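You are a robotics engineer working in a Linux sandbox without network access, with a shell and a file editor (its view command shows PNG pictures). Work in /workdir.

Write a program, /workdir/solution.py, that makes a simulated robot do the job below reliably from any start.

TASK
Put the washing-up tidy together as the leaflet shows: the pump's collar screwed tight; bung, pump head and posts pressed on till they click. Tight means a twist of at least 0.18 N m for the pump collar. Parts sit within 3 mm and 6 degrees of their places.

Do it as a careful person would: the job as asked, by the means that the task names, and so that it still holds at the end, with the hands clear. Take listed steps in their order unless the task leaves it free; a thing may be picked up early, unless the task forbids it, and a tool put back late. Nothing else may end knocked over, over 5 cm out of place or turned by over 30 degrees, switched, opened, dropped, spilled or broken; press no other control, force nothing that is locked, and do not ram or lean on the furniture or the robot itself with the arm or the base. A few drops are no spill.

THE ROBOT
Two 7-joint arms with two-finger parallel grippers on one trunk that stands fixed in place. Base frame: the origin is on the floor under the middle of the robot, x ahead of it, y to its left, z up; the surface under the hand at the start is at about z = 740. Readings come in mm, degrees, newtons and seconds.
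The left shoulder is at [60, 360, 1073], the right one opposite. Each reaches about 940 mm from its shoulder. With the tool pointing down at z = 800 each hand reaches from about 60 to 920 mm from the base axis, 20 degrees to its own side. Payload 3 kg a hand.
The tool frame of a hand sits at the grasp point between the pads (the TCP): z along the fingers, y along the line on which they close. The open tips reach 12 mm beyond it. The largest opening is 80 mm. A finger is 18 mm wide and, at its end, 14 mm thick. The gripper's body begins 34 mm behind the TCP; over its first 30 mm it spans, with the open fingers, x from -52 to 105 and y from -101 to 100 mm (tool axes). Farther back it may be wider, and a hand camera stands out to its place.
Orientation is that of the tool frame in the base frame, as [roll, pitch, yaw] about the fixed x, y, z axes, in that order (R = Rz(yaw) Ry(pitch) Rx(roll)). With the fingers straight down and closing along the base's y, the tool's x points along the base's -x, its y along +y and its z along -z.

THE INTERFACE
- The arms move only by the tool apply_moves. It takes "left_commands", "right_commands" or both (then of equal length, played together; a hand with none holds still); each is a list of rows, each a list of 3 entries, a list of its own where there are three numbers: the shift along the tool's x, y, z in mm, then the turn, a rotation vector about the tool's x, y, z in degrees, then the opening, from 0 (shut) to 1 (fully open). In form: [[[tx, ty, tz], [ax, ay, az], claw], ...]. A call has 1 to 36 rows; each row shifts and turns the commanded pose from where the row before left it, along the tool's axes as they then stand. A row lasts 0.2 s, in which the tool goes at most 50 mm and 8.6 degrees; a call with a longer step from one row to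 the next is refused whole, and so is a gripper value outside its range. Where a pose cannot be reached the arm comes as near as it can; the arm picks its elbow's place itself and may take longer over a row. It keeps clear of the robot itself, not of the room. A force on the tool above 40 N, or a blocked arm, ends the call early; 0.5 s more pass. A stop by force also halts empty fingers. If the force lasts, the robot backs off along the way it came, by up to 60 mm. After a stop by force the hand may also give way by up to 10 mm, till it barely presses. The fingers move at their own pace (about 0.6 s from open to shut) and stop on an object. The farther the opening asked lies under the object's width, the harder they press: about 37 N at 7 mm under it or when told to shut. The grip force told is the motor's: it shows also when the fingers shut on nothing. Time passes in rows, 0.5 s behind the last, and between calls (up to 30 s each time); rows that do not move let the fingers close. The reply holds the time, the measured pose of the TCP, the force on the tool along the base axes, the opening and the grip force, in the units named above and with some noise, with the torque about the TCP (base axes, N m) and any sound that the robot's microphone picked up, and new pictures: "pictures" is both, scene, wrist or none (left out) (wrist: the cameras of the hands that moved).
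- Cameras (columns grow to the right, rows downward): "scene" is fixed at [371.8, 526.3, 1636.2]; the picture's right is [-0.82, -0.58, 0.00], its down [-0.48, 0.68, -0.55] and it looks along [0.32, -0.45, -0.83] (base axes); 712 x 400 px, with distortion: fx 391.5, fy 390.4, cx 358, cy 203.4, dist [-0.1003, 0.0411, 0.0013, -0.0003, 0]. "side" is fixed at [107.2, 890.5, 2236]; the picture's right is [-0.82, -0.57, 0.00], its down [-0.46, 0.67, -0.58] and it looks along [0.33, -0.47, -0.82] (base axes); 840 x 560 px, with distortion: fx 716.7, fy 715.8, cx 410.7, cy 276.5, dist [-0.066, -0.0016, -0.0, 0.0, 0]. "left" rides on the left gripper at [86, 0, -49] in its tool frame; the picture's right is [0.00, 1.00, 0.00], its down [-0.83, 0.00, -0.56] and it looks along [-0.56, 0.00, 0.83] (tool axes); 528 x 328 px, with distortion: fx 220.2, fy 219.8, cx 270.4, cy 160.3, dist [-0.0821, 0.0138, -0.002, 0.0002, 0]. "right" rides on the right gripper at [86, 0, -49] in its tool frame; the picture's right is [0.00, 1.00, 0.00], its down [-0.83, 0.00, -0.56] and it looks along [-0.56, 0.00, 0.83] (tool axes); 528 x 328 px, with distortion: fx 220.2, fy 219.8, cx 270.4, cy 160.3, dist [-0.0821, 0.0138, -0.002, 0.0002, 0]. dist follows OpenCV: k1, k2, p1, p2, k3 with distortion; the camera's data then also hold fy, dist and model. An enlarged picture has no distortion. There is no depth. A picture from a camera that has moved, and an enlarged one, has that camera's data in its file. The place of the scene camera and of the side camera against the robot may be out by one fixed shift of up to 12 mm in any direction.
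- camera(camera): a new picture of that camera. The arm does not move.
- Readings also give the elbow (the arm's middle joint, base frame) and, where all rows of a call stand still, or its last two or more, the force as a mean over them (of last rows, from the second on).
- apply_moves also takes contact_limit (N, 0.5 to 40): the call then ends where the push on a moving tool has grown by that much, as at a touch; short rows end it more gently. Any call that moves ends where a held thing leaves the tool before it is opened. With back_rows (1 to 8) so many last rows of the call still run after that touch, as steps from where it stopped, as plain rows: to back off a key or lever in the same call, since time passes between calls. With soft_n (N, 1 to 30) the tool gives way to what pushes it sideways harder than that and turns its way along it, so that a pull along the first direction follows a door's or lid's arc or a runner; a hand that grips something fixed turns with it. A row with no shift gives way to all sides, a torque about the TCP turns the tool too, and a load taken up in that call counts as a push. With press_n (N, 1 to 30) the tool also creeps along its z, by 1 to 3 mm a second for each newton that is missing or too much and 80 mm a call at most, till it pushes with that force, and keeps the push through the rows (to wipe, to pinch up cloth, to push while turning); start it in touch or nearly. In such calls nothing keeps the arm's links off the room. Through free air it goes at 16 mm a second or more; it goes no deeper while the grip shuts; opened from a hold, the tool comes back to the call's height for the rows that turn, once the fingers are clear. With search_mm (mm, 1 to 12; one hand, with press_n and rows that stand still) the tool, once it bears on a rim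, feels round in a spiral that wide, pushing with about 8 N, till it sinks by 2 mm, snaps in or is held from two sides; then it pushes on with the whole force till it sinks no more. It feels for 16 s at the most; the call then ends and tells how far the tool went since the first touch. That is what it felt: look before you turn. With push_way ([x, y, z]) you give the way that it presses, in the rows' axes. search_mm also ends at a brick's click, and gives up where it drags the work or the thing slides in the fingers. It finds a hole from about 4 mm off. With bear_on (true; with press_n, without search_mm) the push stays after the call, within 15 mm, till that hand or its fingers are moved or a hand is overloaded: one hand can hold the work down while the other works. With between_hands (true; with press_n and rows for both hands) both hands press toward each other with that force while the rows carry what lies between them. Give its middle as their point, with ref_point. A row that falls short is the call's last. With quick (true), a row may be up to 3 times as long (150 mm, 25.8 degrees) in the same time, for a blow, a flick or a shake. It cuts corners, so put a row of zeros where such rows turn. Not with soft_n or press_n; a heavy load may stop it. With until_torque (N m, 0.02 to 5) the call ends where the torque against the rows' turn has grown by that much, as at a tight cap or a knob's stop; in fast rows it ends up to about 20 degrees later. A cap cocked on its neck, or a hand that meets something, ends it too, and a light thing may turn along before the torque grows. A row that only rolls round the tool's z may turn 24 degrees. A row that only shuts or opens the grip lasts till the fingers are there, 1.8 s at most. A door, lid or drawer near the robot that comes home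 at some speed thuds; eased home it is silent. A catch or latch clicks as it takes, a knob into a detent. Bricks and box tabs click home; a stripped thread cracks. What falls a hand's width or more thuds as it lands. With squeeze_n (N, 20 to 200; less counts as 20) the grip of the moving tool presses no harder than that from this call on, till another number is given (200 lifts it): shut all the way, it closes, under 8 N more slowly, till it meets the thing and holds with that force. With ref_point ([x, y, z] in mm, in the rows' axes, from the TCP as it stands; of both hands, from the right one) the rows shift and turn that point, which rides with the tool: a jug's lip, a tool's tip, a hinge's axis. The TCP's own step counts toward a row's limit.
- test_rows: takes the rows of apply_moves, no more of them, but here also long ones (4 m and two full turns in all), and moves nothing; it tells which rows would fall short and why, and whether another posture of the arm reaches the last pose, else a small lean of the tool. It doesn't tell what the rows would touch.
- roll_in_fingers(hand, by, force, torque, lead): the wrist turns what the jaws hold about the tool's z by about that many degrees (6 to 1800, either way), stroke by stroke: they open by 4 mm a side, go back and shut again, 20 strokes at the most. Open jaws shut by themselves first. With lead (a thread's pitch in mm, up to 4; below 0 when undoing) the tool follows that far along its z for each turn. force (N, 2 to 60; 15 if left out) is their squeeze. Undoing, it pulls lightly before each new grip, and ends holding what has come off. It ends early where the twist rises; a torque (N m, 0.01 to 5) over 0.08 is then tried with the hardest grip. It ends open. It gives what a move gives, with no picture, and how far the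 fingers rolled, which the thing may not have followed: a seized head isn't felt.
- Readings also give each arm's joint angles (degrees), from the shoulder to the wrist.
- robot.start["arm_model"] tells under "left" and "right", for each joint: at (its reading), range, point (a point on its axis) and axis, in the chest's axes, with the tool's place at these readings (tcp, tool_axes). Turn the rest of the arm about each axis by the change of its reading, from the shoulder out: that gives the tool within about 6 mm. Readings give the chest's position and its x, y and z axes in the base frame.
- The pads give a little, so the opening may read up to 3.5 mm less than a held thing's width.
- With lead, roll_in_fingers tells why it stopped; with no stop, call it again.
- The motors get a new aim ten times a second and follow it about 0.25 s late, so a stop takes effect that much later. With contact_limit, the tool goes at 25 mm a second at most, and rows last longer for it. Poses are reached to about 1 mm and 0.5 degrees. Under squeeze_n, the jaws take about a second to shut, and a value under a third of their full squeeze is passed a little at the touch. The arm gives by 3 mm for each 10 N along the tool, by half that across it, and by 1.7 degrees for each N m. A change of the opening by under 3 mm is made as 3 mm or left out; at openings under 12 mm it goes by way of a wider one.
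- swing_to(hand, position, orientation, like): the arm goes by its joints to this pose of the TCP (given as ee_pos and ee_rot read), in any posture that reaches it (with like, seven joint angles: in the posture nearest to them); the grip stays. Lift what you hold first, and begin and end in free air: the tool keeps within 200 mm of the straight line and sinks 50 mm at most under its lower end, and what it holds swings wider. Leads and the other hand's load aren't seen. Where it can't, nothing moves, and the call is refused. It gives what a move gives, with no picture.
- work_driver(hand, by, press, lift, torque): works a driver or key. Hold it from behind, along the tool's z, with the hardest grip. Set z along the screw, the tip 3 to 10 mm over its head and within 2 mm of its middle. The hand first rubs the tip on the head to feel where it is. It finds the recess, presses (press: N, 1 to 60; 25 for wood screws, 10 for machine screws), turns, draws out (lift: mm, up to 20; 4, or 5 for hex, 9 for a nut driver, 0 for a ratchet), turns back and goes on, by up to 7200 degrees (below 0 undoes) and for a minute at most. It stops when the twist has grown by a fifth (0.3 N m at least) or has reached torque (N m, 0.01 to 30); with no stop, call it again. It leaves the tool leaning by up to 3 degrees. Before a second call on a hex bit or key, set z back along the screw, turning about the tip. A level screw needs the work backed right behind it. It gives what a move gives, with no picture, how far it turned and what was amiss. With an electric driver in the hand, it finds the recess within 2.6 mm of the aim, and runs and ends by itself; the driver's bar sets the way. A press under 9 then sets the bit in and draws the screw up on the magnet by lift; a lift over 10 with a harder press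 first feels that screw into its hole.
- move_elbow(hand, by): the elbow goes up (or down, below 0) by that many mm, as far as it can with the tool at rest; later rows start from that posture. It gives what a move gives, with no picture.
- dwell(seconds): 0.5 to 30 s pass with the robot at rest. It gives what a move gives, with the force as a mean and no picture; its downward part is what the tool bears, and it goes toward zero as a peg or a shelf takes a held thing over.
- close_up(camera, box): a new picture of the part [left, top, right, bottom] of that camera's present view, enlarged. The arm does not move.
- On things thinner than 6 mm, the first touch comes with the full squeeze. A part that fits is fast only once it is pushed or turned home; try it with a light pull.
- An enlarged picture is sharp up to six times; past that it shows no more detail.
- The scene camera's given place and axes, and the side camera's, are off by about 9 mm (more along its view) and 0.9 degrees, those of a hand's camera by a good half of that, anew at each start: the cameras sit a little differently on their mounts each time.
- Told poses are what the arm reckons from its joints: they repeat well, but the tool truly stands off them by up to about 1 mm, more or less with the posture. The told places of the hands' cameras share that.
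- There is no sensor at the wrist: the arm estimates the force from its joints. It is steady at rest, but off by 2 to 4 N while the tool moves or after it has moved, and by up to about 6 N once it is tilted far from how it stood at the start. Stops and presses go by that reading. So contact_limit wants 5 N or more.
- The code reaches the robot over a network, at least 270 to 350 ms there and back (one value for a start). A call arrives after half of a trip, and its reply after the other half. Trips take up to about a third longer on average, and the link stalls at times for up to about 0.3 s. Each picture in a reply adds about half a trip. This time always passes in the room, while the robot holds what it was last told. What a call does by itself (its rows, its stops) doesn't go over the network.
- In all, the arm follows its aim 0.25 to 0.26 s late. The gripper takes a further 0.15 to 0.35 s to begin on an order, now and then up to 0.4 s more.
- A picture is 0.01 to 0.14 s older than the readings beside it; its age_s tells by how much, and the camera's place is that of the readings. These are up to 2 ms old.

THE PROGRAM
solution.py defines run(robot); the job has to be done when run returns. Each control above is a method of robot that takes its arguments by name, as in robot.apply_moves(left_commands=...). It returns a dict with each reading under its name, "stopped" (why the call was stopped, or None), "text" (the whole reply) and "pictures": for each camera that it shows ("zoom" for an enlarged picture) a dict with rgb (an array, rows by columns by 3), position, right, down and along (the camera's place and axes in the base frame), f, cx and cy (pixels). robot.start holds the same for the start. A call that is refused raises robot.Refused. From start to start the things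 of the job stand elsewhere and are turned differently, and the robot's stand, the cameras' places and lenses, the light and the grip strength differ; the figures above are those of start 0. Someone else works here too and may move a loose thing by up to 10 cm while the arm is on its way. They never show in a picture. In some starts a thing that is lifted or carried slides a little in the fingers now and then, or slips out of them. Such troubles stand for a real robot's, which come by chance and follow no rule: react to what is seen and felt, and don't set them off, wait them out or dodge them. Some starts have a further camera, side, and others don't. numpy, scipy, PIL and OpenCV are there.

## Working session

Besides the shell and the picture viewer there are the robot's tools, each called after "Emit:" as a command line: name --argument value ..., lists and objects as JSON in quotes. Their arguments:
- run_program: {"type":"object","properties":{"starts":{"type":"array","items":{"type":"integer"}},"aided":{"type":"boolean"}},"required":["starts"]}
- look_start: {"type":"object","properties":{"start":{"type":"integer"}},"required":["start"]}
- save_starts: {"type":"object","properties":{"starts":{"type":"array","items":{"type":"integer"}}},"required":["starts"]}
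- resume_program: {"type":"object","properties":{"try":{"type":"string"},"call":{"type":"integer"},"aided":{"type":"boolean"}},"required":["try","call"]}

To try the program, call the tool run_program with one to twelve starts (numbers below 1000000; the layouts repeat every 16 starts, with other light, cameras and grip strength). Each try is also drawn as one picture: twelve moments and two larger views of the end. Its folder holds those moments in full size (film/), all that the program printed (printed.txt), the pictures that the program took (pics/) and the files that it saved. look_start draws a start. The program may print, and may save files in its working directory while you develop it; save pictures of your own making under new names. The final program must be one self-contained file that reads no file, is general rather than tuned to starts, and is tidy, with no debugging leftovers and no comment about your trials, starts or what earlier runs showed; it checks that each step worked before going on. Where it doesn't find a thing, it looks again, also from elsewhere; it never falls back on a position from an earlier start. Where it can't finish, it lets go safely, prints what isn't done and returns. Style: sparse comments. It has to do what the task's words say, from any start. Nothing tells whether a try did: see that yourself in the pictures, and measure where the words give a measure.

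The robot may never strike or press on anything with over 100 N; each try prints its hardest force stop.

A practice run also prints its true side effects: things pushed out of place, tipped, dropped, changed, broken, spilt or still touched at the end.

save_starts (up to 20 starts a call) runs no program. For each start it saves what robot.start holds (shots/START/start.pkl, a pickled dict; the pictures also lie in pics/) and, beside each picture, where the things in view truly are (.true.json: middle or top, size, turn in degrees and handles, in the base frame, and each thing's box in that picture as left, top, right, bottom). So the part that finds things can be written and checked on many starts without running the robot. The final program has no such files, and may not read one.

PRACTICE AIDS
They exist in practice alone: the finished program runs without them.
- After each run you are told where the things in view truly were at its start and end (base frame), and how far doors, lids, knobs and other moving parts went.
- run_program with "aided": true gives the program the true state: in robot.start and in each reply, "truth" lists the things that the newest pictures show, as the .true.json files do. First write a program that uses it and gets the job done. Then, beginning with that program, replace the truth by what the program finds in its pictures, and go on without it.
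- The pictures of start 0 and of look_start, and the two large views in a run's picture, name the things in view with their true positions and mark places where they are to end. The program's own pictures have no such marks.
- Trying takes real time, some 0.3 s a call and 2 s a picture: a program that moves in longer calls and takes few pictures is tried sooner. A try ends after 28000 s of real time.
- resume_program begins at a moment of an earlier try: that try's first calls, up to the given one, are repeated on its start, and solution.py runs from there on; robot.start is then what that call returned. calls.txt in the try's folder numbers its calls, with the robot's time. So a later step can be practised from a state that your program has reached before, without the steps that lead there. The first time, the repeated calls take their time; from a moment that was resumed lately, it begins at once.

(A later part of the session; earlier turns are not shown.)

```bash
cd /workdir && cat src/b_models.py src/e_arm.py
```

```text
# ---------------------------------------------------------------- the kit and the hand

def walls(x, y, thick, z, frame=np.eye(4)):
    return ([Box((-x, x), (s * (y - thick), s * y), z, frame=frame) for s in (1, -1)]
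            + [Box((s * (x - thick), s * x), (-y, y), z, frame=frame) for s in (1, -1)])


def socket(x, y, top, mouth):
    return Lathe([(8.85, FLOOR), (8.85, top), (mouth, top), (4.3, top - 1.3), (4.3, FLOOR)], shift(x, y))


def channel(x, side):
    at = shift(x, ROW)
    cheeks = [Box((s * 2.55, s * 5.25), (side * 25.1, side * 34.3), (FLOOR, 36.6), frame=at) for s in (1, -1)]
    return cheeks + [Box((-5.25, 5.25), (side * 31.7, side * 34.3), (FLOOR, 36.6), frame=at)]


def tray(x, y, *fixtures):
    return Shape(Box((-x, x), (-y, y), (0, 5)), *walls(x, y, 3, (4, 8.5)), *fixtures)


FLOOR, ROW, WELL, SLOT, RING, BOSS = 13.0, -12.0, -88.0, 25.0, 88.0, (105.0, 42.0)

BASE = Shape(
    Box((-127, 127), (-58.6, 58.6), (0, FLOOR), 1.5), *walls(128.95, 58.95, 2.7, (FLOOR - 1, 18)),
    *walls(31.45, 31.45, 2.7, (FLOOR, 34.4), shift(WELL, ROW)),
    *[solid for x in (-SLOT, SLOT) for side in (1, -1) for solid in channel(x, side)],
    socket(-BOSS[0], BOSS[1], 26.5, 4.6), socket(*BOSS, 26.5, 4.6), socket(0, ROW, 20.7, 5.3),
    Lathe([(29.9, FLOOR), (29.9, 23.9), (26.65, 23.9), (26.65, FLOOR)], shift(RING, ROW)))
FLASK = Shape(
    Box((-28.1, 28.1), (-28.1, 28.1), (0, 83), 5.8), Lathe([(13.8, 83), (13.8, 95.8), (8.7, 95.8), (8.7, 83)]),
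    *[Box((-18, 18), (28.05, 28.15), (35.5, 65.6), frame=turn("z", a)) for a in (0, 90, 180, 270)])
BUNG = Shape(Lathe([(0, 0), (3, 0), (4, 1), (4, 7), (9, 7), (9, 10), (7, 10), (7, 24.6), (6, 25.9), (0, 25.9)]))
TUBE = Shape(Lathe([(0, 0), (2.9, 0), (2.9, 45.5), (7.8, 53), (7.8, 82), (13.55, 82), (13.55, 85.1), (7.5, 85.1),
                    (7.5, 105), (6.45, 106), (4, 106), (4, 118.7), (2.8, 120), (0, 120)]))
COLLAR = Shape(Lathe([(14.5, 15), (14.5, 0), (18, 0), (18, 16.9), (17, 18), (8.1, 18), (8.1, 15), (14.5, 15)]))
HEAD = Shape(
    Lathe([(0, 13), (4.3, 13), (4.3, 0), (8.7, 0), (8.7, 16.3), (12.9, 16.3), (12.9, 26), (10.9, 28), (0, 28)]),
    rod(3.4, 10, 29.3, shift(z=22) @ turn("x", 90)), rod(3.4, 1, 9.5, shift(0, -29.3, 22) @ turn("x", 128)))
CUP = Shape(Lathe([(0, 0), (26, 0), (26, 77.7), (23, 77.7), (23, 3), (0, 3)]))
DIVIDER = Shape(Box((-6, 6), (-31, 31), (52, 64), 4), Box((-1.9, 1.9), (-31.1, 31.1), (0, 53)))
POST = Shape(Lathe([(0, 0), (2.5, 0), (4, 1.5), (4, 12), (6.45, 12), (6.45, 148.4), (4, 148.4), (4, 161.3), (2.3, 163),
                    (0, 163)]))
BAR = Shape(Box((-118, 118), (-9, 9), (0, 12)),
            *[Lathe([(4.8, 12.02), (4.8, -0.02)], shift(s * BOSS[0])) for s in (1, -1)])
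# Where the trays' holders keep the parts that cannot stand alone.
HOLDERS = {"pump tray": {"tube": [shift(50, 76, 9)]},
           "rail tray": {"post": [shift(x, 95, 5) for x in (30, 85)], "divider": [shift(x, -15, 5) for x in (-40, 40)],
                         "bar": [shift(0, -100, 12)]}}
PUMP_TRAY = tray(105, 115, Lathe([(12.4, 5), (12.4, 91), (8.5, 91), (8.5, 5)], shift(50, 76)),
                 Lathe([(7.5, 5), (7.5, 13), (4.5, 13), (4.5, 5)], shift(69, -28)), rod(3.8, 5, 15, shift(5, -38)))
RAIL_TRAY = tray(127.5, 125, *[rod(8.5, 5, 19, shift(x, 95)) for x in (30, 85)],
                 *[Box((x - 5.5, x + 5.5), (y - 5, y + 5), (5, 17)) for x in (-40, 40) for y in (-45, 15)],
                 *[Box((x - 4, x + 4), (-115, -85), (5, 12)) for x in (-62, 62)])
LEAFLET = Shape(Box((-210, 210), (0, 3), (0, 297), frame=shift(0, -96, 1) @ turn("x", -27)))
WALL = Shape(Box((-900, 900), (98, 99), (0, 400)))

DOWN = turn("y", 180)
MOUNT = shift(86, 0, -49) @ turn("y", -34.2) @ turn("z", 90)
PALM = Shape(Box((-23, 23), (-103, 103), (-112, -34), 5), Box((-53, -22), (-16, 16), (-84, -42)),
             Box((75, 114), (-16, 16), (-89, -47)), Box((20, 80), (-9, 9), (-104, -68)),
             rod(46, -260, -105), Box((-22, 22), (-92, 92), (-170, -112)))
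FOREARM = Shape(rod(72, -72, 260))


@functools.lru_cache(None)
def fingers(opening):
    y = opening / 2
    return Shape(*[Box((-half, half), (s * (y + inner), s * (y + outer)), z) for s in (1, -1)
                   for half, inner, outer, z in ((9.3, 0, 14.5, (-9, 12.3)), (10, 9, 20, (-17, -8)),
                                                 (10.5, 13, 25, (-26, -16)), (11, 10, 28, (-36, -25)))])


def reach_past(pitch):
    """How far the fingertips reach past the TCP along a line at this angle to the fingers."""
    return 12.3 * abs(np.cos(np.radians(pitch))) + 9.3 * abs(np.sin(np.radians(pitch)))


def holds(width, height, pitches, sink=99, at=np.eye(4), cost=0.0):
    """Tool poses that close along y on the z axis at a height, with the fingertips at most sink past that axis."""
    found = []
    for pitch in {sign * p for p in pitches for sign in (1, -1)}:
        back = max(0, reach_past(90 - pitch) - sink) * np.sign(pitch)
        found.append((at @ shift(-back, 0, height) @ turn("y", -pitch) @ DOWN, width, cost))
    return found


def resting(shape, R):
    """A shape's pose when it lies turned by R with its middle over the origin."""
    x, y, _ = apply(R, shape.middle)
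    return shift(-x, -y, -apply(R, shape.corners)[:, 2].min()) @ R


def pinches(shape, R, yaws=range(0, 360, 15), tips=2.2, cost=1):
    """Holds from every side on a small thing that lies turned by R."""
    found, rest = [], resting(shape, R)
    for yaw, pitch in itertools.product(yaws, (0, 22, -22, 42)):
        across = apply(turn("z", -yaw) @ rest, shape.corners)[:, 1]
        at = turn("z", yaw) @ shift(0, (across.max() + across.min()) / 2, tips + reach_past(pitch))
        askew = abs(np.sin(np.radians(2 * yaw)))
        found.append((inv(rest) @ at @ turn("y", pitch) @ DOWN, np.ptp(across), cost + askew))
    return found


class Kind:
    """A sort of thing: how it looks, which turns leave it the same, how it may lie and where it can be held.

    One that stands can be set down upright; one that is let go tipped falls onto its side."""

    def __init__(self, name, shape, colour, vivid, fold, lies=(), grips=(), guesses=4, stands=True, tipped=()):
        self.name, self.shape, self.colour, self.vivid, self.fold = name, shape, colour, vivid, fold
        self.twins = np.array([turn("z", 360 * k / fold) for k in range(fold)])
        self.rests = [resting(shape, R) for R in (np.eye(4), *lies)]
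        self.laid, self.tipped = self.rests[0 if stands else 1:], [resting(shape, R) for R in tipped]
        self.grips, self.guesses = grips, guesses
        self.thinnest = min((width for _, width, _ in grips), default=0)

    def yaws(self, rest):
        span = 360 / self.fold if abs(self.rests[rest][2, 2]) > 0.99 else 360
        radius = np.hypot(*apply(self.rests[rest], self.shape.corners)[:, :2].T).max()
        return spread(np.radians(span) * max(radius, 22), 11) * span

    def at_rest(self, T):
        return any(abs(angle(T[:3, 2], UP) - angle(rest[:3, 2], UP)) < 1.5 for rest in self.rests)

    def nearest(self, goal, T):
        """The goal, turned about its z as near to T as the symmetry allows."""
        yaw = heading((inv(goal) @ T)[:, 0])
        return goal @ turn("z", yaw if self.fold == ROUND else yaw - wrap(yaw, 360 / self.fold))


ROUND = 24
ON_SIDE, OVER, ACROSS = turn("x", 90), turn("x", 180), turn("z", 90)
ASIDE = [turn("y", s * 80) @ turn("z", s * 20) for s in (1, -1)]
STEEP, SLANT, LYING = (0, 10, 20, 30), (45,), (70, 90, 110)
KINDS = {kind.name: kind for kind in (
    Kind("base", BASE, "green", 1.0, 1, grips=[
        *[grip for yaw in (0, 180) for x in (-SLOT, SLOT)
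          for grip in holds(68.6, 33, (0,), at=shift(x, ROW) @ turn("z", yaw))
          + holds(68.6, 35, (10, 20), at=shift(x, ROW) @ turn("z", yaw))],
        *[grip for yaw in (0, 180) for grip in holds(63, 33, (0, 15), at=shift(WELL, ROW) @ turn("z", yaw), cost=4)]]),
    Kind("leaflet", LEAFLET, "white", 1.0, 1),
    Kind("pump tray", PUMP_TRAY, "tan", 0.4, 1, guesses=3),
    Kind("rail tray", RAIL_TRAY, "tan", 0.4, 1, guesses=3),
    Kind("flask", FLASK, "amber", 1.0, 4, [ON_SIDE],
         holds(56, 72, STEEP) + holds(56, 68, (40, 50), 5) + holds(56, 72, (45, 55), 0, cost=3)
         + holds(56, 45, LYING, cost=1) + holds(56, 20, LYING, cost=4) + holds(56, 70, LYING, cost=4)
         + [grip for yaw in range(0, 90, 10) for pitch in (25, 40, 50, 60)
            for grip in holds(27.6, 85.5 + reach_past(pitch), (pitch,), at=turn("z", yaw), cost=3)]),
    Kind("cup", CUP, "white", 0.6, ROUND, [ON_SIDE, OVER],
         holds(52, 62, STEEP + SLANT + (60,)) + holds(52, 13, (120, 135, 160, 180))
         + [grip for z in (15, 39, 63) for grip in holds(52, z, LYING, cost=abs(z - 39) / 10)]),
    Kind("divider", DIVIDER, "white", 0.6, 2, [turn("y", 86)],
         [grip for y in (0, -18, 18) for grip in holds(11.5, 59, STEEP + SLANT, at=shift(y=y) @ ACROSS, cost=abs(y) / 9)]
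         + holds(62, 55, STEEP, cost=1) + holds(62, 56, (39, 58), 4.5, cost=3)
         + holds(62, 52, (66, 86, 106), 4.2, cost=3) + pinches(DIVIDER, turn("y", 86), (90, 270), 1.1, 8), stands=False),
    Kind("tube", TUBE, "white", 0.6, ROUND, [turn("x", 83)],
         holds(14.6, 100, (0, 10)) + holds(14.6, 102, (20, 30)) + holds(14.6, 102, (36, 45, 56, 83), 12)
         + holds(15.6, 66, (63, 83, 103), 9) + holds(5.8, 30, (83,), 5, cost=5), stands=False),
    Kind("collar", COLLAR, "gold", 1.0, ROUND, [ON_SIDE, OVER],
         holds(36, 18.5, STEEP) + holds(36, 13, SLANT + (60,), cost=2) + holds(36, 17.5, SLANT) + holds(36, 9, LYING)
         + holds(36, 1, (131, 160, 180)) + pinches(COLLAR, ON_SIDE, (0, 180), 9), tipped=[turn("x", 106)]),
    Kind("head", HEAD, "black", 1.0, 1, [OVER, *ASIDE],
         [grip for yaw in (-30, -15, 0, 15, 30) for side in (90, 270)
          for grip in holds(26, 23, STEEP + SLANT, at=turn("z", side + yaw), cost=abs(yaw) / 20)]
         + [grip for yaw in (-20, 0, 20, 160, 180, 200) for grip in holds(17.4, 3, (50, 60, 80, 128), 7.5, turn("z", yaw), 2)]
         + [grip for yaw in range(0, 360, 30) for grip in holds(17.4, 3, (180,), at=turn("z", yaw), cost=2)]
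         + [grip for R in ASIDE for grip in pinches(HEAD, R, (90, 270), cost=5)],
         tipped=[turn("y", 104), turn("y", -104)]),
    Kind("bung", BUNG, "red", 1.0, ROUND, [turn("x", 96.5), OVER],
         holds(14, 24, (0, 10)) + holds(14, 26, (20, 30)) + holds(14, 24.5, (48,), 5.5)
         + holds(18, 5, (135, 180), 7, cost=3) + pinches(BUNG, turn("x", 96.5)),
         guesses=6, stands=False, tipped=[turn("x", 118)]),
    Kind("post", POST, "steel", 0.2, ROUND, [ON_SIDE],
         holds(13, 139, STEEP) + holds(13, 135, SLANT + (62,), 5) + holds(13, 28, (118, 135), 5)
         + [grip for z in range(32, 140, 25) for grip in holds(13, z, LYING, 5, cost=abs(z - 82) / 8)],
         guesses=10, stands=False),
    Kind("bar", BAR, "bamboo", 0.3, 2, [ON_SIDE],
         [grip for x in (-42, -60, -80, 0, 40, 80) for z in (9, 13.7, 16.5)
          for grip in holds(18, z, (0, 10, 20, 35), at=shift(x), cost=abs(x + 42) / 10 + z / 8)],
         guesses=10))}
TRAYS, PARTS = list(KINDS.values())[2:4], list(KINDS.values())[4:]


# ---------------------------------------------------------------- moving an arm

class Trouble(Exception):
    """A step did not go as planned; the message says how."""


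def dot(a, b):
    return (a * b).sum(-1, keepdims=True)


class Arm:
    """Keeps the commanded pose (aim), the measured one (at) and what the hand holds."""

    def __init__(self, robot, name):
        self.robot, self.name, self.side = robot, name, 1 if name == "left" else -1
        self.shoulder = np.add(robot.start["chest position"], robot.start["arm_model"][name]["point"][0])
        self.lens, self.load, self.held, self.dropped, self.heard = Lens(), None, None, None, ""
        self.offers = 0
        self.read(robot.start)
        self.aim, self.opening = self.at, min(80, self.width)

    def read(self, reply):
        R = Rotation.from_euler("xyz", reply[f"{self.name}_ee_rot"], degrees=True).as_matrix()
        self.at, self.width = pose(R, reply[f"{self.name}_ee_pos"]), reply[f"{self.name}_grip_width"]
        self.twist, self.stopped = reply[f"{self.name}_wrist_torque"][2], reply.get("stopped") or ""
        self.heard += str(reply.get("heard") or "")
        self.joints = reply[f"{self.name}_joint angles"]

    @property
    def wound(self):
        """Whether the shoulder's joints have drifted against each other, toward their ends."""
        return abs(self.joints[0]) > 105 or abs(self.joints[2]) > 75

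    def unwind(self, T):
        """Swings the tool to a pose, with the joints near their middles."""
        orientation = Rotation.from_matrix(T[:3, :3]).as_euler("xyz", degrees=True)
        self.read(self.robot.swing_to(hand=self.name, position=T[:3, 3].tolist(),
                                      orientation=orientation.tolist(), like=[0, -20, 0, 140, 0, 60, 0]))
        self.aim = self.at
        self.check_load()

    def check_load(self):
        if self.load and ("left the tool" in self.stopped or self.width < self.load.kind.thinnest - 5):
            self.load.pose = self.at @ self.held
            self.dropped, self.load = self.load, None
            raise Trouble(f"the {self.dropped.kind.name} slipped out of the fingers")

    def posture(self, T):
        """For tool poses, with the elbow up: wrist, elbow, the wrist's bend, its swing aside, and the hand's roll."""
        z, flange = T[..., :3, 2], T[..., :3, 3] - 207 * T[..., :3, 2]
        wrist = flange - 88 * unit((flange - self.shoulder) * [1, 1, 0])
        for _ in range(4):
            stretch = np.linalg.norm(wrist - self.shoulder, axis=-1, keepdims=True)
            along, left = unit(wrist - self.shoulder), unit(np.cross(UP, wrist - self.shoulder))
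            cos = np.clip((326.6 ** 2 + stretch ** 2 - 392.8 ** 2) / (2 * 326.6 * stretch), -1, 1)
            elbow = self.shoulder + 326.6 * (cos * along + np.sqrt(1 - cos ** 2) * np.cross(along, left))
            forearm = 0.978 * unit(wrist - elbow) + 0.21 * np.cross(left, unit(wrist - elbow))
            square = forearm - dot(forearm, z) * z
            sense = np.where(dot(square, np.cross(z, left)) < 0, -1, 1)
            out = unit(square) * sense
            wrist = flange - 88 * out
        bend = sense * np.arccos(np.clip(dot(forearm, z), -1, 1))
        swing = np.arccos(np.clip(dot(np.cross(out, z), left), -1, 1))
        roll = self.side * np.arctan2(dot(np.cross(out, T[..., :3, 0]), z), -dot(out, T[..., :3, 0]))
        bend, swing, roll = np.degrees([bend, swing, roll])[..., 0]
        return wrist, elbow, bend, swing, wrap(roll + 45) - 45

    def strain(self, T):
        """A cost for holding the tool at these poses, infinite out of reach."""
        wrist, _, bend, swing, roll = self.posture(T)
        stretch = np.linalg.norm(wrist - self.shoulder, axis=-1)
        tilt = np.degrees(np.arccos(np.clip(-T[..., 2, 2], -1, 1)))
        excess = [(stretch - 660) / 18, (330 - stretch) / 30, (30 - bend) / 14, (swing - 45) / 18,
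                  (abs(roll + 45) - 70) / 35, tilt / 22, (-60 - self.side * T[..., 1, 3]) / 80]
        able = (stretch < 718) & (stretch > 240) & (bend > -20) & (bend < 150) & (abs(roll + 45) < 155) & (tilt < 65)
        return np.where(able, (np.maximum(excess, 0) ** 2).sum(0), np.inf)

    def bodies(self, T, opening):
        wrist, elbow = self.posture(T)[:2]
        return [(fingers(round(opening)), T), (PALM, T), (FOREARM, pose(aligning(UP, elbow - wrist), wrist))]

    def coordinates(self, T=None):
        """Place, tilt and a yaw that is unwrapped as the last joint goes, of a pose or of the present aim."""
        T, roll = (self.aim, self.joints[6]) if T is None else (T, self.posture(T)[4])
        tilt, near = aligning(-UP, T[:3, 2]), heading(T[:3, 3] - self.shoulder) + self.side * roll
        return np.r_[T[:3, 3], rotvec(tilt)[:2], near + wrap(heading(tilt.T @ -T[:3, 0]) - near)]

    @staticmethod
    def placed(c):
        return pose(rotation([c[3], c[4], 0]), c[:3]) @ turn("z", c[5]) @ DOWN

    def leg(self, a, b, pace):
        """Poses, one a row, that ease from coordinates a to b."""
        degrees = np.linalg.norm(b[3:5] - a[3:5]) + abs(b[5] - a[5])
        rows = max(np.linalg.norm(b[:3] - a[:3]) / pace, degrees / 7.5)
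        if rows < 0.002:
            return []
        speeds = np.r_[0.3, 0.65, np.ones(int(np.ceil(rows)) - 1), 0.65, 0.3] if rows > 0.3 else np.ones(1)
        return [self.placed(a + (b - a) * f) for f in np.cumsum(speeds) / speeds.sum()]

    def rows(self, poses):
        steps = [unstep(inv(a) @ b).tolist() for a, b in zip([self.aim, *poses], poses)]
        return {f"{self.name}_commands": [[d[:3], d[3:], self.opening / 80] for d in steps]}

    def play(self, poses, **options):
        """Runs the poses, one a row; returns whether all were run."""
        for first in range(0, len(poses), 36):
            some = poses[first:first + 36]
            self.read(self.robot.apply_moves(**self.rows(some), pictures="none", **options))
            if self.stopped:
                way = unit(some[-1][:3, 3] - self.aim[:3, 3])
                along = shift(*way * (way @ (self.at - self.aim)[:3, 3])) @ self.aim
                self.aim = along if "contact_limit" in options and gap(along, self.at)[0] < 5 else self.at
            else:
                self.aim = some[-1]
            self.check_load()
            if self.stopped:
                return False
        return True

    def able(self, route):
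        """Whether the robot says that it can follow a route of coordinates."""
        count = max(1, 34 // (len(route) - 1))
        poses = [self.placed(a + (b - a) * (k + 1) / count) for a, b in zip(route, route[1:]) for k in range(count)][-36:]
        return "every row is in reach" in self.robot.test_rows(**self.rows(poses))["text"]

    def follow(self, route, pace=None):
        """Goes through free air along a route of coordinates."""
        pace = pace or (30 if self.load else 45)
        poses = [T for a, b in zip(route, route[1:]) for T in self.leg(a, b, pace)]
        for _ in range(2):
            if not self.play(poses):
                raise Trouble(f"the {self.name} arm was stopped: {self.stopped}")
            error = unstep(inv(self.aim) @ self.at)
            off = max(np.linalg.norm(error[:3]) / 3, np.linalg.norm(error[3:]) / 2)
            poses, self.aim = [self.aim] * 2, self.aim @ step(error * (1 if off > 1 else 0.3))
            if off <= 1:
                return
            if off > 4:
                break
        raise Trouble(f"the {self.name} arm fell short of its aim")

    def line(self, T, pace=None):
        a, b = self.coordinates(), self.coordinates(T)
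        b[5] = a[5] + wrap(b[5] - a[5])
        self.follow([a, b], pace)

    def trim(self, T):
        """Takes out what is left of the error between the tool and a pose close by."""
        for _ in range(4):
            distance, degrees = gap(self.at, T)
            if distance < 0.25 and degrees < 0.15:
                break
            self.play([self.aim @ inv(self.at) @ T])

    def feel(self, vector, force, pace=4.0):
        """Shifts the tool until it meets this force; returns whether it did."""
        count = int(np.ceil(np.linalg.norm(vector) / pace))
        return not self.play([shift(*np.multiply(vector, (k + 1) / count)) @ self.aim for k in range(count)],
                             contact_limit=force)

    def grip(self, opening):
        self.opening = min(80, opening)
        self.play([self.aim] * 2)

    def wrench(self, torque):
        """Shuts the fingers and turns them on, up to a torque; returns the most that they met."""
        def turned():
            """The mean of the torque reading and of what the arm's give tells."""
            self.play([self.aim @ turn("z", 1.5)] * 3)
            return (self.twist + rotvec(inv(self.at) @ self.aim)[2] / 1.7) / 2

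        free, most = turned(), 0
        self.grip(0)
        for _ in range(12):
            most = max(most, turned() - free)
            if most > torque:
                break
        return most

    def look(self, points, screens=()):
        """An enlarged picture of the hand's camera that holds the points."""
        q = apply(inv(self.at @ MOUNT @ step(self.lens.offset)), points)
        xy = np.clip(q[:, :2] / np.maximum(q[:, 2:], 1), -1.5, 1.5)
        r2 = dot(xy, xy)
        size = np.array([528, 328])
        uv = np.clip(size / 2 + 220 * xy * (1 - 0.08 * r2 + 0.014 * r2 * r2), 0, size)
        half = size / 2 * np.clip(((uv.max(0) - uv.min(0) + 20) / size).max(), 1 / 6, 1)
        middle = np.clip((uv.max(0) + uv.min(0)) / 2, half, size - half)
        return self.close_up([*middle - half, *middle + half], screens)

    def close_up(self, box, screens=()):
        picture = self.robot.close_up(camera=self.name, box=[float(v) for v in box])["pictures"]["zoom"]
        return View(picture, self.lens, [(fingers(round(self.width)), self.at), *screens])
```

```bash
cd /workdir && cat src/c_vision.py src/d_find.py
```

```text
# ---------------------------------------------------------------- fitting shapes to pictures

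# Middle and width of each colour's tone, relative to the table's.
COLOURS = {
    "wood": ((0, 0.02, 0), (0.06, 0.1, 1.0)), "tan": ((-0.11, -0.12, 0.1), (0.055, 0.085, 0.9)),
    "green": ((-0.55, -0.3, -0.9), (0.22, 0.22, 0.95)), "red": ((0.9, -0.15, -0.5), (0.47, 0.4, 1.2)),
    "amber": ((0.26, 0.2, -0.7), (0.17, 0.42, 1.0)), "gold": ((0.02, 0.62, -0.3), (0.17, 0.42, 1.0)),
    "white": ((-0.23, -0.36, 0.4), (0.1, 0.15, 0.75)), "black": ((-0.17, -0.28, -1.1), (0.16, 0.25, 0.75)),
    "bamboo": ((-0.01, 0.12, -0.1), (0.08, 0.12, 0.9)), "steel": ((-0.15, -0.22, -0.1), (0.12, 0.2, 0.7))}


def tone(rgb):
    """Log red over green, log green over blue, and log brightness."""
    return np.log(rgb + 6) @ np.float32([[1, 0, 1 / 3], [-1, 1, 1 / 3], [0, -1, 1 / 3]])


def tinted(tones, colour):
    middle, width = np.float32(COLOURS[colour])
    d = ((tones - middle) / width) ** 2
    return np.exp(-(d * d) @ np.ones(3, np.float32))


class View:
    """An enlarged picture of a hand's camera, with what was in front of the scene when it was taken."""
    BINS = 8

    def __init__(self, picture, lens, screens):
        u, _, vt = np.linalg.svd(np.c_[picture["right"], picture["down"], picture["along"]])
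        self.told, self.lens, self.screens = pose(u @ vt, picture["position"]), lens, screens
        self.f, self.centre = picture["f"], np.array([picture["cx"], picture["cy"]]) - 0.5
        self.rgb = np.ascontiguousarray(picture["rgb"], np.uint8)
        self.size = np.array(self.rgb.shape[1::-1])
        self.maps = {}

    @property
    def camera(self):
        return self.told @ step(self.lens.offset)

    def image(self):
        return cv2.GaussianBlur(self.rgb.astype(np.float32), (0, 0), 0.7)

    def edges(self):
        """Per pixel: the strength of a thinned edge, and the direction across it."""
        smooth = cv2.GaussianBlur(self.image, (0, 0), 0.7)
        gx, gy = cv2.Sobel(smooth, -1, 1, 0) / 8, cv2.Sobel(smooth, -1, 0, 1) / 8
        a, b, c = (gx * gx).mean(2), (gx * gy).mean(2), (gy * gy).mean(2)
        way = 0.5 * np.arctan2(2 * b, a - c)
        strength = np.sqrt(np.hypot(a - c, 2 * b)) * np.sqrt(110 / (smooth.mean(2) + 20))
        low = max(1.0, 2.5 * np.percentile(strength, 35))
        dx, dy = (np.int16(50 * strength * g(way)) for g in (np.cos, np.sin))
        return strength * (cv2.Canny(dx, dy, 50 * low, 90 * low, L2gradient=True) > 0), way

    def edge_distance(self):
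        """For each direction, the distance in quarter pixels to the nearest edge that runs that way."""
        strength, way = self.edges
        runs = [(strength > 0) & (np.abs(wrap(way * self.BINS / np.pi - k, self.BINS)) < 1) for k in range(self.BINS)]
        return np.uint8([np.minimum(4 * cv2.distanceTransform(np.uint8(~run), cv2.DIST_L2, 3), 255) for run in runs])

    def outside(self, hulls, margin):
        """A mask of the pixels that lie a margin away from some convex bodies."""
        mask = np.ones(self.rgb.shape[:2], np.uint8)
        for hull in hulls:
            if apply(inv(self.camera), hull)[:, 2].min() > 10:
                cv2.fillConvexPoly(mask, cv2.convexHull(np.int32(self.project(hull))), 0)
        return cv2.erode(mask, np.ones((2 * margin + 1,) * 2))

    def unscreened(self):
        return self.outside([apply(T, hull) for shape, T in self.screens for hull in shape.hulls], 7)

    def evidence(self, cue, clutter):
        """A blurred map of a colour, or of edges that could be upright or, off the clutter, level at twice a heading."""
        blur = 2.0 * self.f / (self.camera[2, 3] - TABLE)
        if cue == "seen":
            return np.float32(self.unscreened)
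        if cue in COLOURS:
            return cv2.GaussianBlur(tinted(tone(self.image) - self.lens.wood, cue), (0, 0), blur / 2) * self.unscreened
        strength, way = self.edges
        v, u = np.nonzero(strength * self.unscreened * self.outside([] if cue == "upright" else clutter, 4))
        across = np.c_[np.cos(way[v, u]), np.sin(way[v, u])]
        n = unit(np.c_[across, -((np.c_[u, v] - self.centre) * across).sum(1) / self.f]) @ self.camera[:3, :3].T
        twice = 2 * np.arctan2(n[:, 0], -n[:, 1])
        worth = {"cos": np.cos(twice), "sin": np.sin(twice), "upright": 1.3 * np.exp(-(n[:, 2] / 0.1) ** 2) - 0.3}[cue]
        out = np.zeros_like(strength)
        out[v, u] = worth * strength[v, u] / (strength[v, u] + 4)
        return cv2.GaussianBlur(out, (0, 0), blur) * np.float32(2.5 * blur)

    def support(self, blur):
        """How much nearer to an edge each pixel is than its neighbours are on the whole."""
        if blur not in self.maps:
            near = np.float32(120 * np.exp(-0.5 * (np.arange(256) / 4 / blur) ** 2))[self.edge_distance]
            span = (int(8 * blur) + 9,) * 2
            self.maps[blur] = np.int8([m - 0.7 * cv2.blur(m, span) for m in near])
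        return self.maps[blur]

    def project(self, points, camera=None):
        q = apply(inv(self.camera if camera is None else camera), points)
        return q[..., :2] / np.maximum(q[..., 2:], 1e-3) * self.f + self.centre

    def inside(self, uv, margin=4):
        return ((uv >= margin) & (uv < self.size - 1 - margin)).all(-1)

    def hidden(self, points, others=()):
        eye, out = self.camera[:3, 3], np.zeros(len(points), bool)
        rays = unit(points - eye)
        for shape, T in [*self.screens, *others]:
            to = apply(T, shape.middle) - eye
            near = np.flatnonzero(~out & (to @ to - np.maximum(rays @ to, 0) ** 2 < shape.reach ** 2))
            if len(near):
                out[near] = shape.hides(apply(inv(T), eye), apply(inv(T), points[near]), 1.0)
        return out

    def outline(self, shape, T, others, count):
        """The edges of a shape that should show: world points, pixels and normals in the picture."""
        eye = apply(inv(T), self.camera[:3, 3])
        pitch = max(3 * np.linalg.norm(eye - shape.middle) / self.f, shape.length / count)
        points, tangents = shape.edges(eye, pitch)
        points, tangents = apply(T, points), tangents @ T[:3, :3].T
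        uv = self.project(points)
        keep = np.flatnonzero(self.inside(uv))
        keep = keep[~self.hidden(points[keep], others)]
        along = unit(self.project(points[keep] + 0.1 * tangents[keep]) - uv[keep])
        return points[keep], uv[keep], np.c_[-along[:, 1], along[:, 0]]

    def bin(self, normals):
        return np.round(np.arctan2(normals[:, 1], normals[:, 0]) * self.BINS / np.pi).astype(int) % self.BINS

    def flow(self, points, frame):
        """Pixels per mm and per degree as the points move with a frame: points by 2 by 6."""
        uv = self.project(points)
        local = apply(inv(frame), points)
        return np.stack([self.project(apply(frame @ nudge, local)) - uv for nudge in NUDGES], -1) / 1e-3

    def nearest_edge(self, uv, normals, span):
        """Offsets along the normals to the best edge within the span, and how clear each is."""
        offsets = np.arange(-span - 1.5, span + 1.6, 0.5)
        along, profile = np.c_[-normals[:, 1], normals[:, 0]], 0
        for side in (-1.5, -0.5, 0.5, 1.5):
            at = np.float32(uv[:, None] + offsets[:, None] * normals[:, None] + side * along[:, None])
            profile = profile + cv2.remap(self.image, at, None, cv2.INTER_CUBIC, borderMode=cv2.BORDER_REPLICATE) / 4
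        slope = np.linalg.norm(profile[:, 2:] - profile[:, :-2], axis=2)
        before, peak, after, offsets = slope[:, :-2], slope[:, 1:-1], slope[:, 2:], offsets[2:-2]
        worth = ((peak >= after) & (peak > before)) * peak / (peak + 8) * np.exp(-0.5 * (offsets / (0.6 * span)) ** 2)
        best = np.arange(len(uv)), worth.argmax(1)
        a, b, c = before[best], peak[best], after[best]
        clear = (worth[best] > 0) * np.clip((b - 2) / 8, 0, 1)
        return (offsets[best[1]] + 0.25 * (a - c) / np.minimum(a - 2 * b + c, -1e-6)) * (clear > 0), clear

    def match(self, shape, T, others=(), play=0):
        """The share of the shape's edges that the picture bears out, within some pixels' play, and their count."""
        _, uv, normals = self.outline(shape, T, others, 400)
        (u, v), bins = np.round(uv).astype(int).T, self.bin(normals)
        near = [np.count_nonzero(self.edge_distance[bins, v + dv, u + du] < 6) * (1 - 0.03 * np.hypot(du, dv))
                for du, dv in itertools.product(range(-play, play + 1), repeat=2)]
        return max(near) / max(len(uv), 1), len(uv)


NUDGES = [step(d) for d in 1e-3 * np.eye(6)]
SAMPLES = np.random.default_rng(0).uniform(-1, 1, (4000, 6))
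SAMPLES[0] = 0


def hunt(views, shape, T, frame, doubt, others):
    """Coarse to fine search for the pose whose outline lies on edges; doubt is the range along and about the frame."""
    doubt = np.array(doubt, float)
    held, reach, total = inv(frame) @ T, doubt.copy(), np.zeros(6)
    for count in (3000, 1000, 600, 400, 400, 400):
        here = frame @ step(total)
        tries = SAMPLES[:count] * reach
        score, blurs = -0.02 * (((total + tries) / doubt) ** 2).sum(1), []
        for view in views:
            points, uv, normals = view.outline(shape, here @ held, others, 170)
            if len(uv) < 8:
                continue
            flow = view.flow(points, here)
            travel = np.sqrt(((flow * reach) ** 2).sum((1, 2)).mean())
            blurs.append(1.2 * 2 ** int(np.clip(np.log2(travel / 5), 0, 3)))
            moved = (uv + 0.5).astype(np.float32) + np.float32(tries @ flow.reshape(-1, 6).T).reshape(count, -1, 2)
            u, v = np.moveaxis(np.clip(moved.astype(int), 0, view.size - 1), -1, 0)
            score += view.support(blurs[-1])[view.bin(normals), v, u].sum(1) / 120 / (len(uv) + 30)
        total += tries[score.argmax()]
        reach *= 0.45
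        if count < 1000 and max(blurs, default=0) < 1.3:
            break
    return frame @ step(total) @ held


def polish(views, shape, T, frame, prior, sigma, others=(), lenses=(), spans=(3, 2, 2)):
    """Least squares on the edges, drawn toward a prior pose by sigma; the given lenses' offsets are fitted too."""
    held = inv(frame) @ prior
    weights = np.concatenate([sigma] + [lens.SIGMA for lens in lenses]) ** -2.0
    for span in spans:
        here = T @ inv(held)
        H = np.diag(weights)
        g = -weights * np.concatenate([unstep(inv(frame) @ here)] + [lens.offset for lens in lenses])
        for view in views:
            points, uv, normals = view.outline(shape, T, others, 900)
            if len(uv) < 8:
                continue
            offsets, clear = view.nearest_edge(uv, normals, span)
            J = np.zeros((len(uv), len(g)))
            J[:, :6] = np.einsum("nij,ni->nj", view.flow(points, here), normals)
            if view.lens in lenses:
                k = 6 + 6 * lenses.index(view.lens)
                J[:, k:k + 6] = -np.einsum("nij,ni->nj", view.flow(points, view.camera), normals)
            scale = max(0.6, span / 3.5)
            # Neighbouring points share their errors, and the shapes are true to about a quarter of a millimetre.
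            noise = max(scale, 0.25 * view.f / np.linalg.norm(points.mean(0) - view.camera[:3, 3]))
            w = clear / (1 + (offsets / scale) ** 2) ** 2 / noise ** 2 * min(0.15, 25 / len(uv))
            H += J.T @ (J * w[:, None])
            g += J.T @ (w * offsets)
        change = np.linalg.solve(H, g)
        T = here @ step(change[:6]) @ held
        for k, lens in enumerate(lenses):
            lens.offset = lens.offset + change[6 + 6 * k:12 + 6 * k]
    return T


def fit(views, shape, T, doubt, others=(), frame=None):
    """The pose within the doubt of T that fits the views best."""
    if frame is None:
        frame = shift(*apply(T, shape.middle))
    return polish(views, shape, hunt(views, shape, T, frame, doubt, others), frame, T, np.array(doubt) / 2, others)


class Lens:
    """What is learnt about a hand's camera: how it sits off its told place, and how the table looks in it."""
    SIGMA = np.array([4, 4, 4, 0.5, 0.5, 0.5])

    def __init__(self):
        self.offset = np.zeros(6)
        self.wood = None


def calibrate(views, T, doubt, least):
    """Fits the base and the offsets of both cameras, from the least count of views each; returns its pose, or None."""
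    seen = []
    for view in views:
        own = fit([view], BASE, T, doubt)
        share, count = view.match(BASE, own)
        if share > 0.42 and count > 60:
            points, uv, _ = view.outline(BASE, own, (), 100)
            seen.append((view, apply(inv(own), points), uv))
    views = [view for view, _, _ in seen]
    lenses = [lens for lens, count in collections.Counter(view.lens for view in views).items() if count >= least]
    if len(lenses) < 2:
        return None
    frame, prior, sigma = shift(*T[:2, 3], TABLE), flat(T), np.array([20, 20, 0.3, 0.1, 0.1, 5])
    before = np.concatenate([np.zeros(6)] + [lens.offset for lens in lenses])

    def placed(x):
        for k, lens in enumerate(lenses):
            lens.offset = x[6 + 6 * k:12 + 6 * k]
        return frame @ step(x[:6]) @ inv(frame) @ prior

    def misfit(x):
        B = placed(x)
        errors = [(view.project(apply(B, local)) - uv).ravel() * 2 / len(uv) ** 0.5 for view, local, uv in seen]
        return np.concatenate(errors + [x / np.concatenate([sigma] + [lens.SIGMA for lens in lenses])])

    T = placed(least_squares(misfit, before, loss="soft_l1", max_nfev=15).x)
    T = polish(views, BASE, T, frame, prior, sigma, lenses=lenses)
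    if np.percentile([view.match(BASE, T)[0] for view in views], 15) > 0.5:
        return flat(T)
    placed(before)
    return None


# ---------------------------------------------------------------- finding things without a guess

def learn_wood(views):
    """Sets a camera's table tone to the commonest woody one on the table's plane."""
    grid, tones = np.mgrid[380:860:6, -480:480:6, TABLE:TABLE + 1].reshape(3, -1).T, []
    for view in views:
        uv = view.project(grid)
        u, v = uv[view.inside(uv)].astype(int).T
        tones.append(tone(view.image[v, u]))
    tones = np.vstack(tones)
    wood = np.array([0.28, 0.44])
    for width in (2, 1.5, 1, 1, 1, 1):
        near = (np.abs(tones[:, :2] - wood) < width * np.array([0.05, 0.08])).all(1)
        wood = np.median(tones[near, :2], axis=0)
    views[0].lens.wood = np.float32([*wood, np.median(tones[near, 2])])


class Scan:
    """The evidence of several views, gathered in level layers over a patch of the table."""
    CELL, LAYER, BORDER = 3.0, 10.0, 85

    def __init__(self, views, low, high, clutter=()):
        self.views, self.low = views, np.array(low, float)
        self.size = ((np.array(high) - low) / self.CELL).astype(int)
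        self.evidence = functools.lru_cache(5)(lambda cue: [view.evidence(cue, clutter) for view in views])
        self.layers = {}

    def layer(self, cue, level):
        if (cue, level) not in self.layers:
            self.layers[cue, level] = self.gather(cue, level)
        return self.layers[cue, level]

    def gather(self, cue, level):
        total = 0
        for view, evidence in zip(self.views, self.evidence(cue)):
            lens = np.array([[view.f, 0, view.centre[0]], [0, view.f, view.centre[1]], [0, 0, 1]])
            plane = (inv(view.camera) @ shift(*self.low, TABLE + level * self.LAYER))[:3, [1, 0, 3]]
            total += cv2.warpPerspective(evidence, lens @ plane * [self.CELL, self.CELL, 1], self.size[::-1],
                                         flags=cv2.INTER_LINEAR | cv2.WARP_INVERSE_MAP)
        total = np.pad(total, self.BORDER)
        return total if cue == "seen" else total / np.maximum(self.layer("seen", level), 1.3)

    @staticmethod
    @functools.lru_cache(None)
    def template(kind, rest):
        """Sample points of a resting thing: on its edges, with their tangents, and in and around its body."""
        T, rng = kind.rests[rest], np.random.default_rng(0)
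        eyes = apply(inv(T), [(0, 0, 900), (-400, 0, 700), (200, 350, 700), (200, -350, 700)])
        points, tangents = map(np.vstack, zip(*[kind.shape.edges(eye, 2.0) for eye in eyes]))
        some = rng.choice(len(points), 110)
        skin = kind.shape.skin(max(2, kind.shape.reach // 20))
        skin = skin[~kind.shape.hides(eyes[0], skin, 4)]
        around = skin[rng.choice(len(skin), 3000)] + unit(rng.normal(size=(3000, 3)) * [1, 1, 0]) @ T[:3, :3] * 11
        around = around[kind.shape.distance(around) > 6][:40]
        return (apply(T, points[some]), tangents[some] @ T[:3, :3].T,
                apply(T, skin[rng.choice(len(skin), 40)]), apply(T, around))

    def score(self, kind, rest, yaw):
        points, tangents, body, around = self.template(kind, rest)
        twice, upright = 2 * (np.arctan2(tangents[:, 1], tangents[:, 0]) + np.radians(yaw)), abs(tangents[:, 2]) > 0.8
        total = np.zeros(self.size, np.float32)
        for cue, at, weights in (("cos", points, np.cos(twice) * ~upright), ("sin", points, np.sin(twice) * ~upright),
                                 ("upright", points, upright * 1.0), (kind.colour, body, np.full(len(body), kind.vivid)),
                                 (kind.colour, around, np.full(len(around), -kind.vivid))):
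            cells = apply(turn("z", yaw), at + 3 * UP) / [self.CELL, self.CELL, self.LAYER]
            for (i, j, level), weight in zip(np.round(cells).astype(int) + [self.BORDER, self.BORDER, 0], weights):
                if abs(weight) > 0.15:
                    patch = self.layer(cue, level)[i:i + self.size[0], j:j + self.size[1]]
                    cv2.scaleAdd(patch, weight / len(at), total, total)
        return total

    def guesses(self, kind, rests):
        """Likely poses of a kind of thing, the best first."""
        found, kept = [], []
        for rest in rests:
            for yaw in kind.yaws(rest):
                score = self.score(kind, rest, yaw)
                peaks = np.argwhere(score == cv2.dilate(score, np.ones((7, 7))))
                found += [(score[i, j], rest, yaw, self.low + self.CELL * np.array([i, j]))
                          for i, j in peaks[np.argsort(-score[tuple(peaks.T)])[:40]]]
        for _, rest, yaw, place in sorted(found, key=lambda guess: -guess[0]):
            if not any(rest == r and abs(wrap(yaw - y)) < 35 and np.linalg.norm(place - p) < 0.25 * kind.shape.reach
                       for r, y, p in kept):
                kept.append((rest, yaw, place))
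                yield shift(*place, TABLE + 3) @ turn("z", yaw) @ kind.rests[rest]

    def places(self, cells):
        return self.low + self.CELL * (np.array(cells) - self.BORDER)

    def table(self):
        """The lines that bound the table, as rows of an outward normal and an offset."""
        wood = cv2.morphologyEx(np.uint8(self.layer("wood", 0) > 0.35), cv2.MORPH_OPEN, np.ones((9, 9)))
        return ConvexHull(self.places(np.argwhere(wood))).equations

    def leaflet(self):
        """The leaflet faces the robot: a band of paper with bare table before it and at both its ends."""
        paper, wood = self.layer("white", 0), self.layer("wood", 0)
        ends = cv2.blur(wood, (12, 8))
        bare = np.roll(cv2.blur(wood, (136, 6)), 4, 0) + 0.4 * sum(np.roll(ends, (-4, s), (0, 1)) for s in (78, -78))
        score = np.roll(cv2.blur(paper, (136, 12)), -7, 0) * bare
        return shift(*self.places(np.unravel_index(score.argmax(), score.shape)) + [96, 0], TABLE) @ turn("z", -90)


def showing(views, shape, T, most=5):
    """The views that show most of a thing."""
    points = apply(T, shape.corners)[::1 + len(shape.corners) // 40]
    shown = []
    for view in views:
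        uv = view.project(points)
        u, v = uv[view.inside(uv)].astype(int).T
        size = view.f / np.linalg.norm(points.mean(0) - view.camera[:3, 3])
        shown.append(view.unscreened[v, u].sum() / len(points) * size ** 0.5)
    return [views[i] for i in np.argsort(shown)[::-1][:most] if shown[i] > 0.25 * max(shown)]


def likeness(views, kind, T, others, riders=()):
    """The shares of a thing's edges, with those of what rides on it, and of its colour that the views bear out."""
    whole = kind.shape.carrying(riders)
    matches = np.array([view.match(whole, T, others, 2 * (len(views) > 1)) for view in views]).reshape(-1, 2)
    others = [*others, *((shape, T @ local) for shape, local in riders)]
    skin, tints = apply(T, kind.shape.skin(max(2, kind.shape.reach // 8))), []
    for view in views:
        uv = view.project(skin)
        shown = np.flatnonzero(view.inside(uv))
        u, v = np.round(uv[shown[~view.hidden(skin[shown], others)]]).astype(int).T
        tints.extend(tinted(tone(view.image[v, u]) - view.lens.wood, kind.colour))
    return matches[:, 0] @ matches[:, 1] / (matches[:, 1].sum() + 5), sum(tints) / (len(tints) + 5)


class Thing:
    """A thing on the table, or one that is fitted and so moves with the base."""

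    def __init__(self, kind, T):
        self.kind, self.local, self.base = kind, T, None
        self.fallen = self.confirmed = False

    @property
    def pose(self):
        return self.local if self.base is None else self.base.pose @ self.local

    @pose.setter
    def pose(self, T):
        self.local = T if self.base is None else inv(self.base.pose) @ T

    def attach(self, base):
        T, self.base = self.pose, base
        self.pose = T

    @property
    def middle(self):
        return apply(self.pose, self.kind.shape.middle)


class Bench:
    """What is known to be on the table."""

    def __init__(self):
        self.things, self.sides = [], None

    @property
    def level(self):
        """The table's height; until the table has been surveyed, one that is over any part."""
        return TABLE + 175 * (self.sides is None)

    def named(self, *names):
        return [thing for thing in self.things if thing.kind.name in names]

    def solids(self, but=None):
        return [(thing.kind.shape, thing.pose) for thing in self.things
                if but is None or but not in (thing, thing.base)]

    def riders(self, base):
        return [(thing.kind.shape, thing.local) for thing in self.things if base and thing.base is base]

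    def holders(self, kind):
        return [tray.pose @ T for tray in self.named(*HOLDERS) for T in HOLDERS[tray.kind.name].get(kind.name, [])]

    def clutter(self):
        """The leaflet and the rims and fixtures of the trays, whose edges can be taken for a part's."""
        return [apply(thing.pose, hull) for thing in self.named("leaflet", "pump tray", "rail tray", "base")
                for hull in thing.kind.shape.hulls[thing.kind.name != "leaflet":]]

    def cloud(self, but=None):
        points = [apply(T, shape.skin(10 if shape is LEAFLET else 4)) for shape, T in self.solids(but)]
        points += [apply(leaflet.pose, WALL.skin(20)) for leaflet in self.named("leaflet")]
        points = np.vstack(points + [np.zeros((0, 3))])
        return points[points[:, 2] > TABLE + 3]

    def ground(self, points, inset=0.0, but=None):
        """The height of the table, a tray's floor or the base's floor under the points."""
        height = np.full(np.shape(points)[:-1], self.level)
        for thing in self.named("pump tray", "rail tray", "base"):
            half = thing.kind.shape.solids[0].half
            within = (np.abs(apply(inv(thing.pose), points)[..., :2]) < half[:2] - inset).all(-1)
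            height = np.where(within & (thing is not but), np.maximum(height, TABLE + 2 * half[2]), height)
        return height

    def margin(self, points):
        """How far points lie inside the table's edges."""
        return -(points[..., :2] @ self.sides[:, :2].T + self.sides[:, 2]).max(-1)

    def vacant(self, kind, T, but):
        """Whether a thing could be there: on the table, not on the leaflet, and not where another part stands."""
        skin, middle = apply(T, kind.shape.skin(max(4, kind.shape.reach // 8))), apply(T, kind.shape.middle)
        if self.sides is not None and self.margin(middle) < 5:
            return False
        for thing in self.things:
            if thing.kind.name == "leaflet":
                x, y, _ = apply(inv(thing.pose), middle)
                if y > 98 or (abs(x) < 215 and y > -115):
                    return False
            elif (thing is not but and thing.kind not in TRAYS and kind not in TRAYS
                  and np.linalg.norm(thing.middle - middle) < thing.kind.shape.reach + kind.shape.reach
                  and (thing.kind.shape.distance(apply(inv(thing.pose), skin)) < 2).mean() > 0.45):
                return False
        return True

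    def refit(self, views, kind, T, reach, but=None, settle=0):
        """Fits a thing about a guess; returns the pose and the shares of edges and colour that are borne out.

        With settle, its height is unknown at first, a lying thing may lean by that many degrees, and it is then
        put on what lies under it."""
        others, riders, upright = self.solids(but), self.riders(but), abs(T[2, 2]) > 0.9
        shape, slab = kind.shape.carrying(riders), kind in TRAYS or kind.name == "base"
        rise, lean = (2 if slab and len(views) == 1 else 0.3, 0.2) if kind.at_rest(T) else (2, 6)
        if settle:
            rise, lean = 7, settle if kind.name == "bar" or not upright else lean
        yaw = 0.1 if kind.fold == ROUND and upright else min(20, 60 * reach / kind.shape.reach)
        T = fit(views, shape, T, [reach, reach, rise, lean, lean, yaw], others)
        corners = apply(T, kind.shape.corners)
        above = (corners[:, 2] - (TABLE if slab else self.ground(corners, 4))).min()
        holding = [H for H in self.holders(kind) if gap(H, T)[0] < 12 and T[2, 2] > 0.98]
        above = T[2, 3] - holding[0][2, 3] if holding else above
        if settle and (above < 2.5 or slab or holding):
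            T = shift(z=-above) @ T
            T = polish(views, shape, T, shift(*apply(T, shape.middle)), T, np.array([2, 2, 0.01, 0.01, 0.01, 2]), others)
        shares = likeness(views, kind, T, others, riders)
        if slab:
            T = flat(T)
        elif kind.fold == ROUND and not upright:
            T = T @ turn("z", heading(T[:3, :3].T @ np.cross(UP, T[:3, 2])))
        return T, *shares

    def search(self, scan, kind, rests, but=None):
        """The worth and the pose of the guess that the scan's views bear out best; the pose may be None."""
        def tried(T, reach, lean):
            T, edges, colour = self.refit(showing(scan.views, kind.shape, T), kind, T, reach, but, settle=lean)
            return (edges + 0.5 * min(colour, 0.6)) * (colour > 0.25 and self.vacant(kind, T, but)), edges, T

        slab = kind in TRAYS or kind.name == "base"
        guesses = (T if slab else shift(z=self.ground(apply(T, kind.shape.middle)) - TABLE - 3) @ T
                   for T in scan.guesses(kind, rests))
        guesses = itertools.chain(self.holders(kind) if 0 in rests else [], guesses)
        guesses = (T for T in guesses if self.vacant(kind, T, but) and showing(scan.views, kind.shape, T))
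        found = [tried(T, 10, 5) for T in itertools.islice(guesses, kind.guesses * len(rests))]
        for reach, lean in [(10, 20)] * any(rests) + [(6, 5)]:
            found += [tried(T, reach, lean) for _, _, T in sorted(found, key=lambda one: -one[0])[:3]]
        least = 0.3 if kind in TRAYS or self.sides is None else 0.48
        return max([(worth, T) for worth, edges, T in found if worth and edges > least],
                   key=lambda one: one[0], default=(0, None))
```

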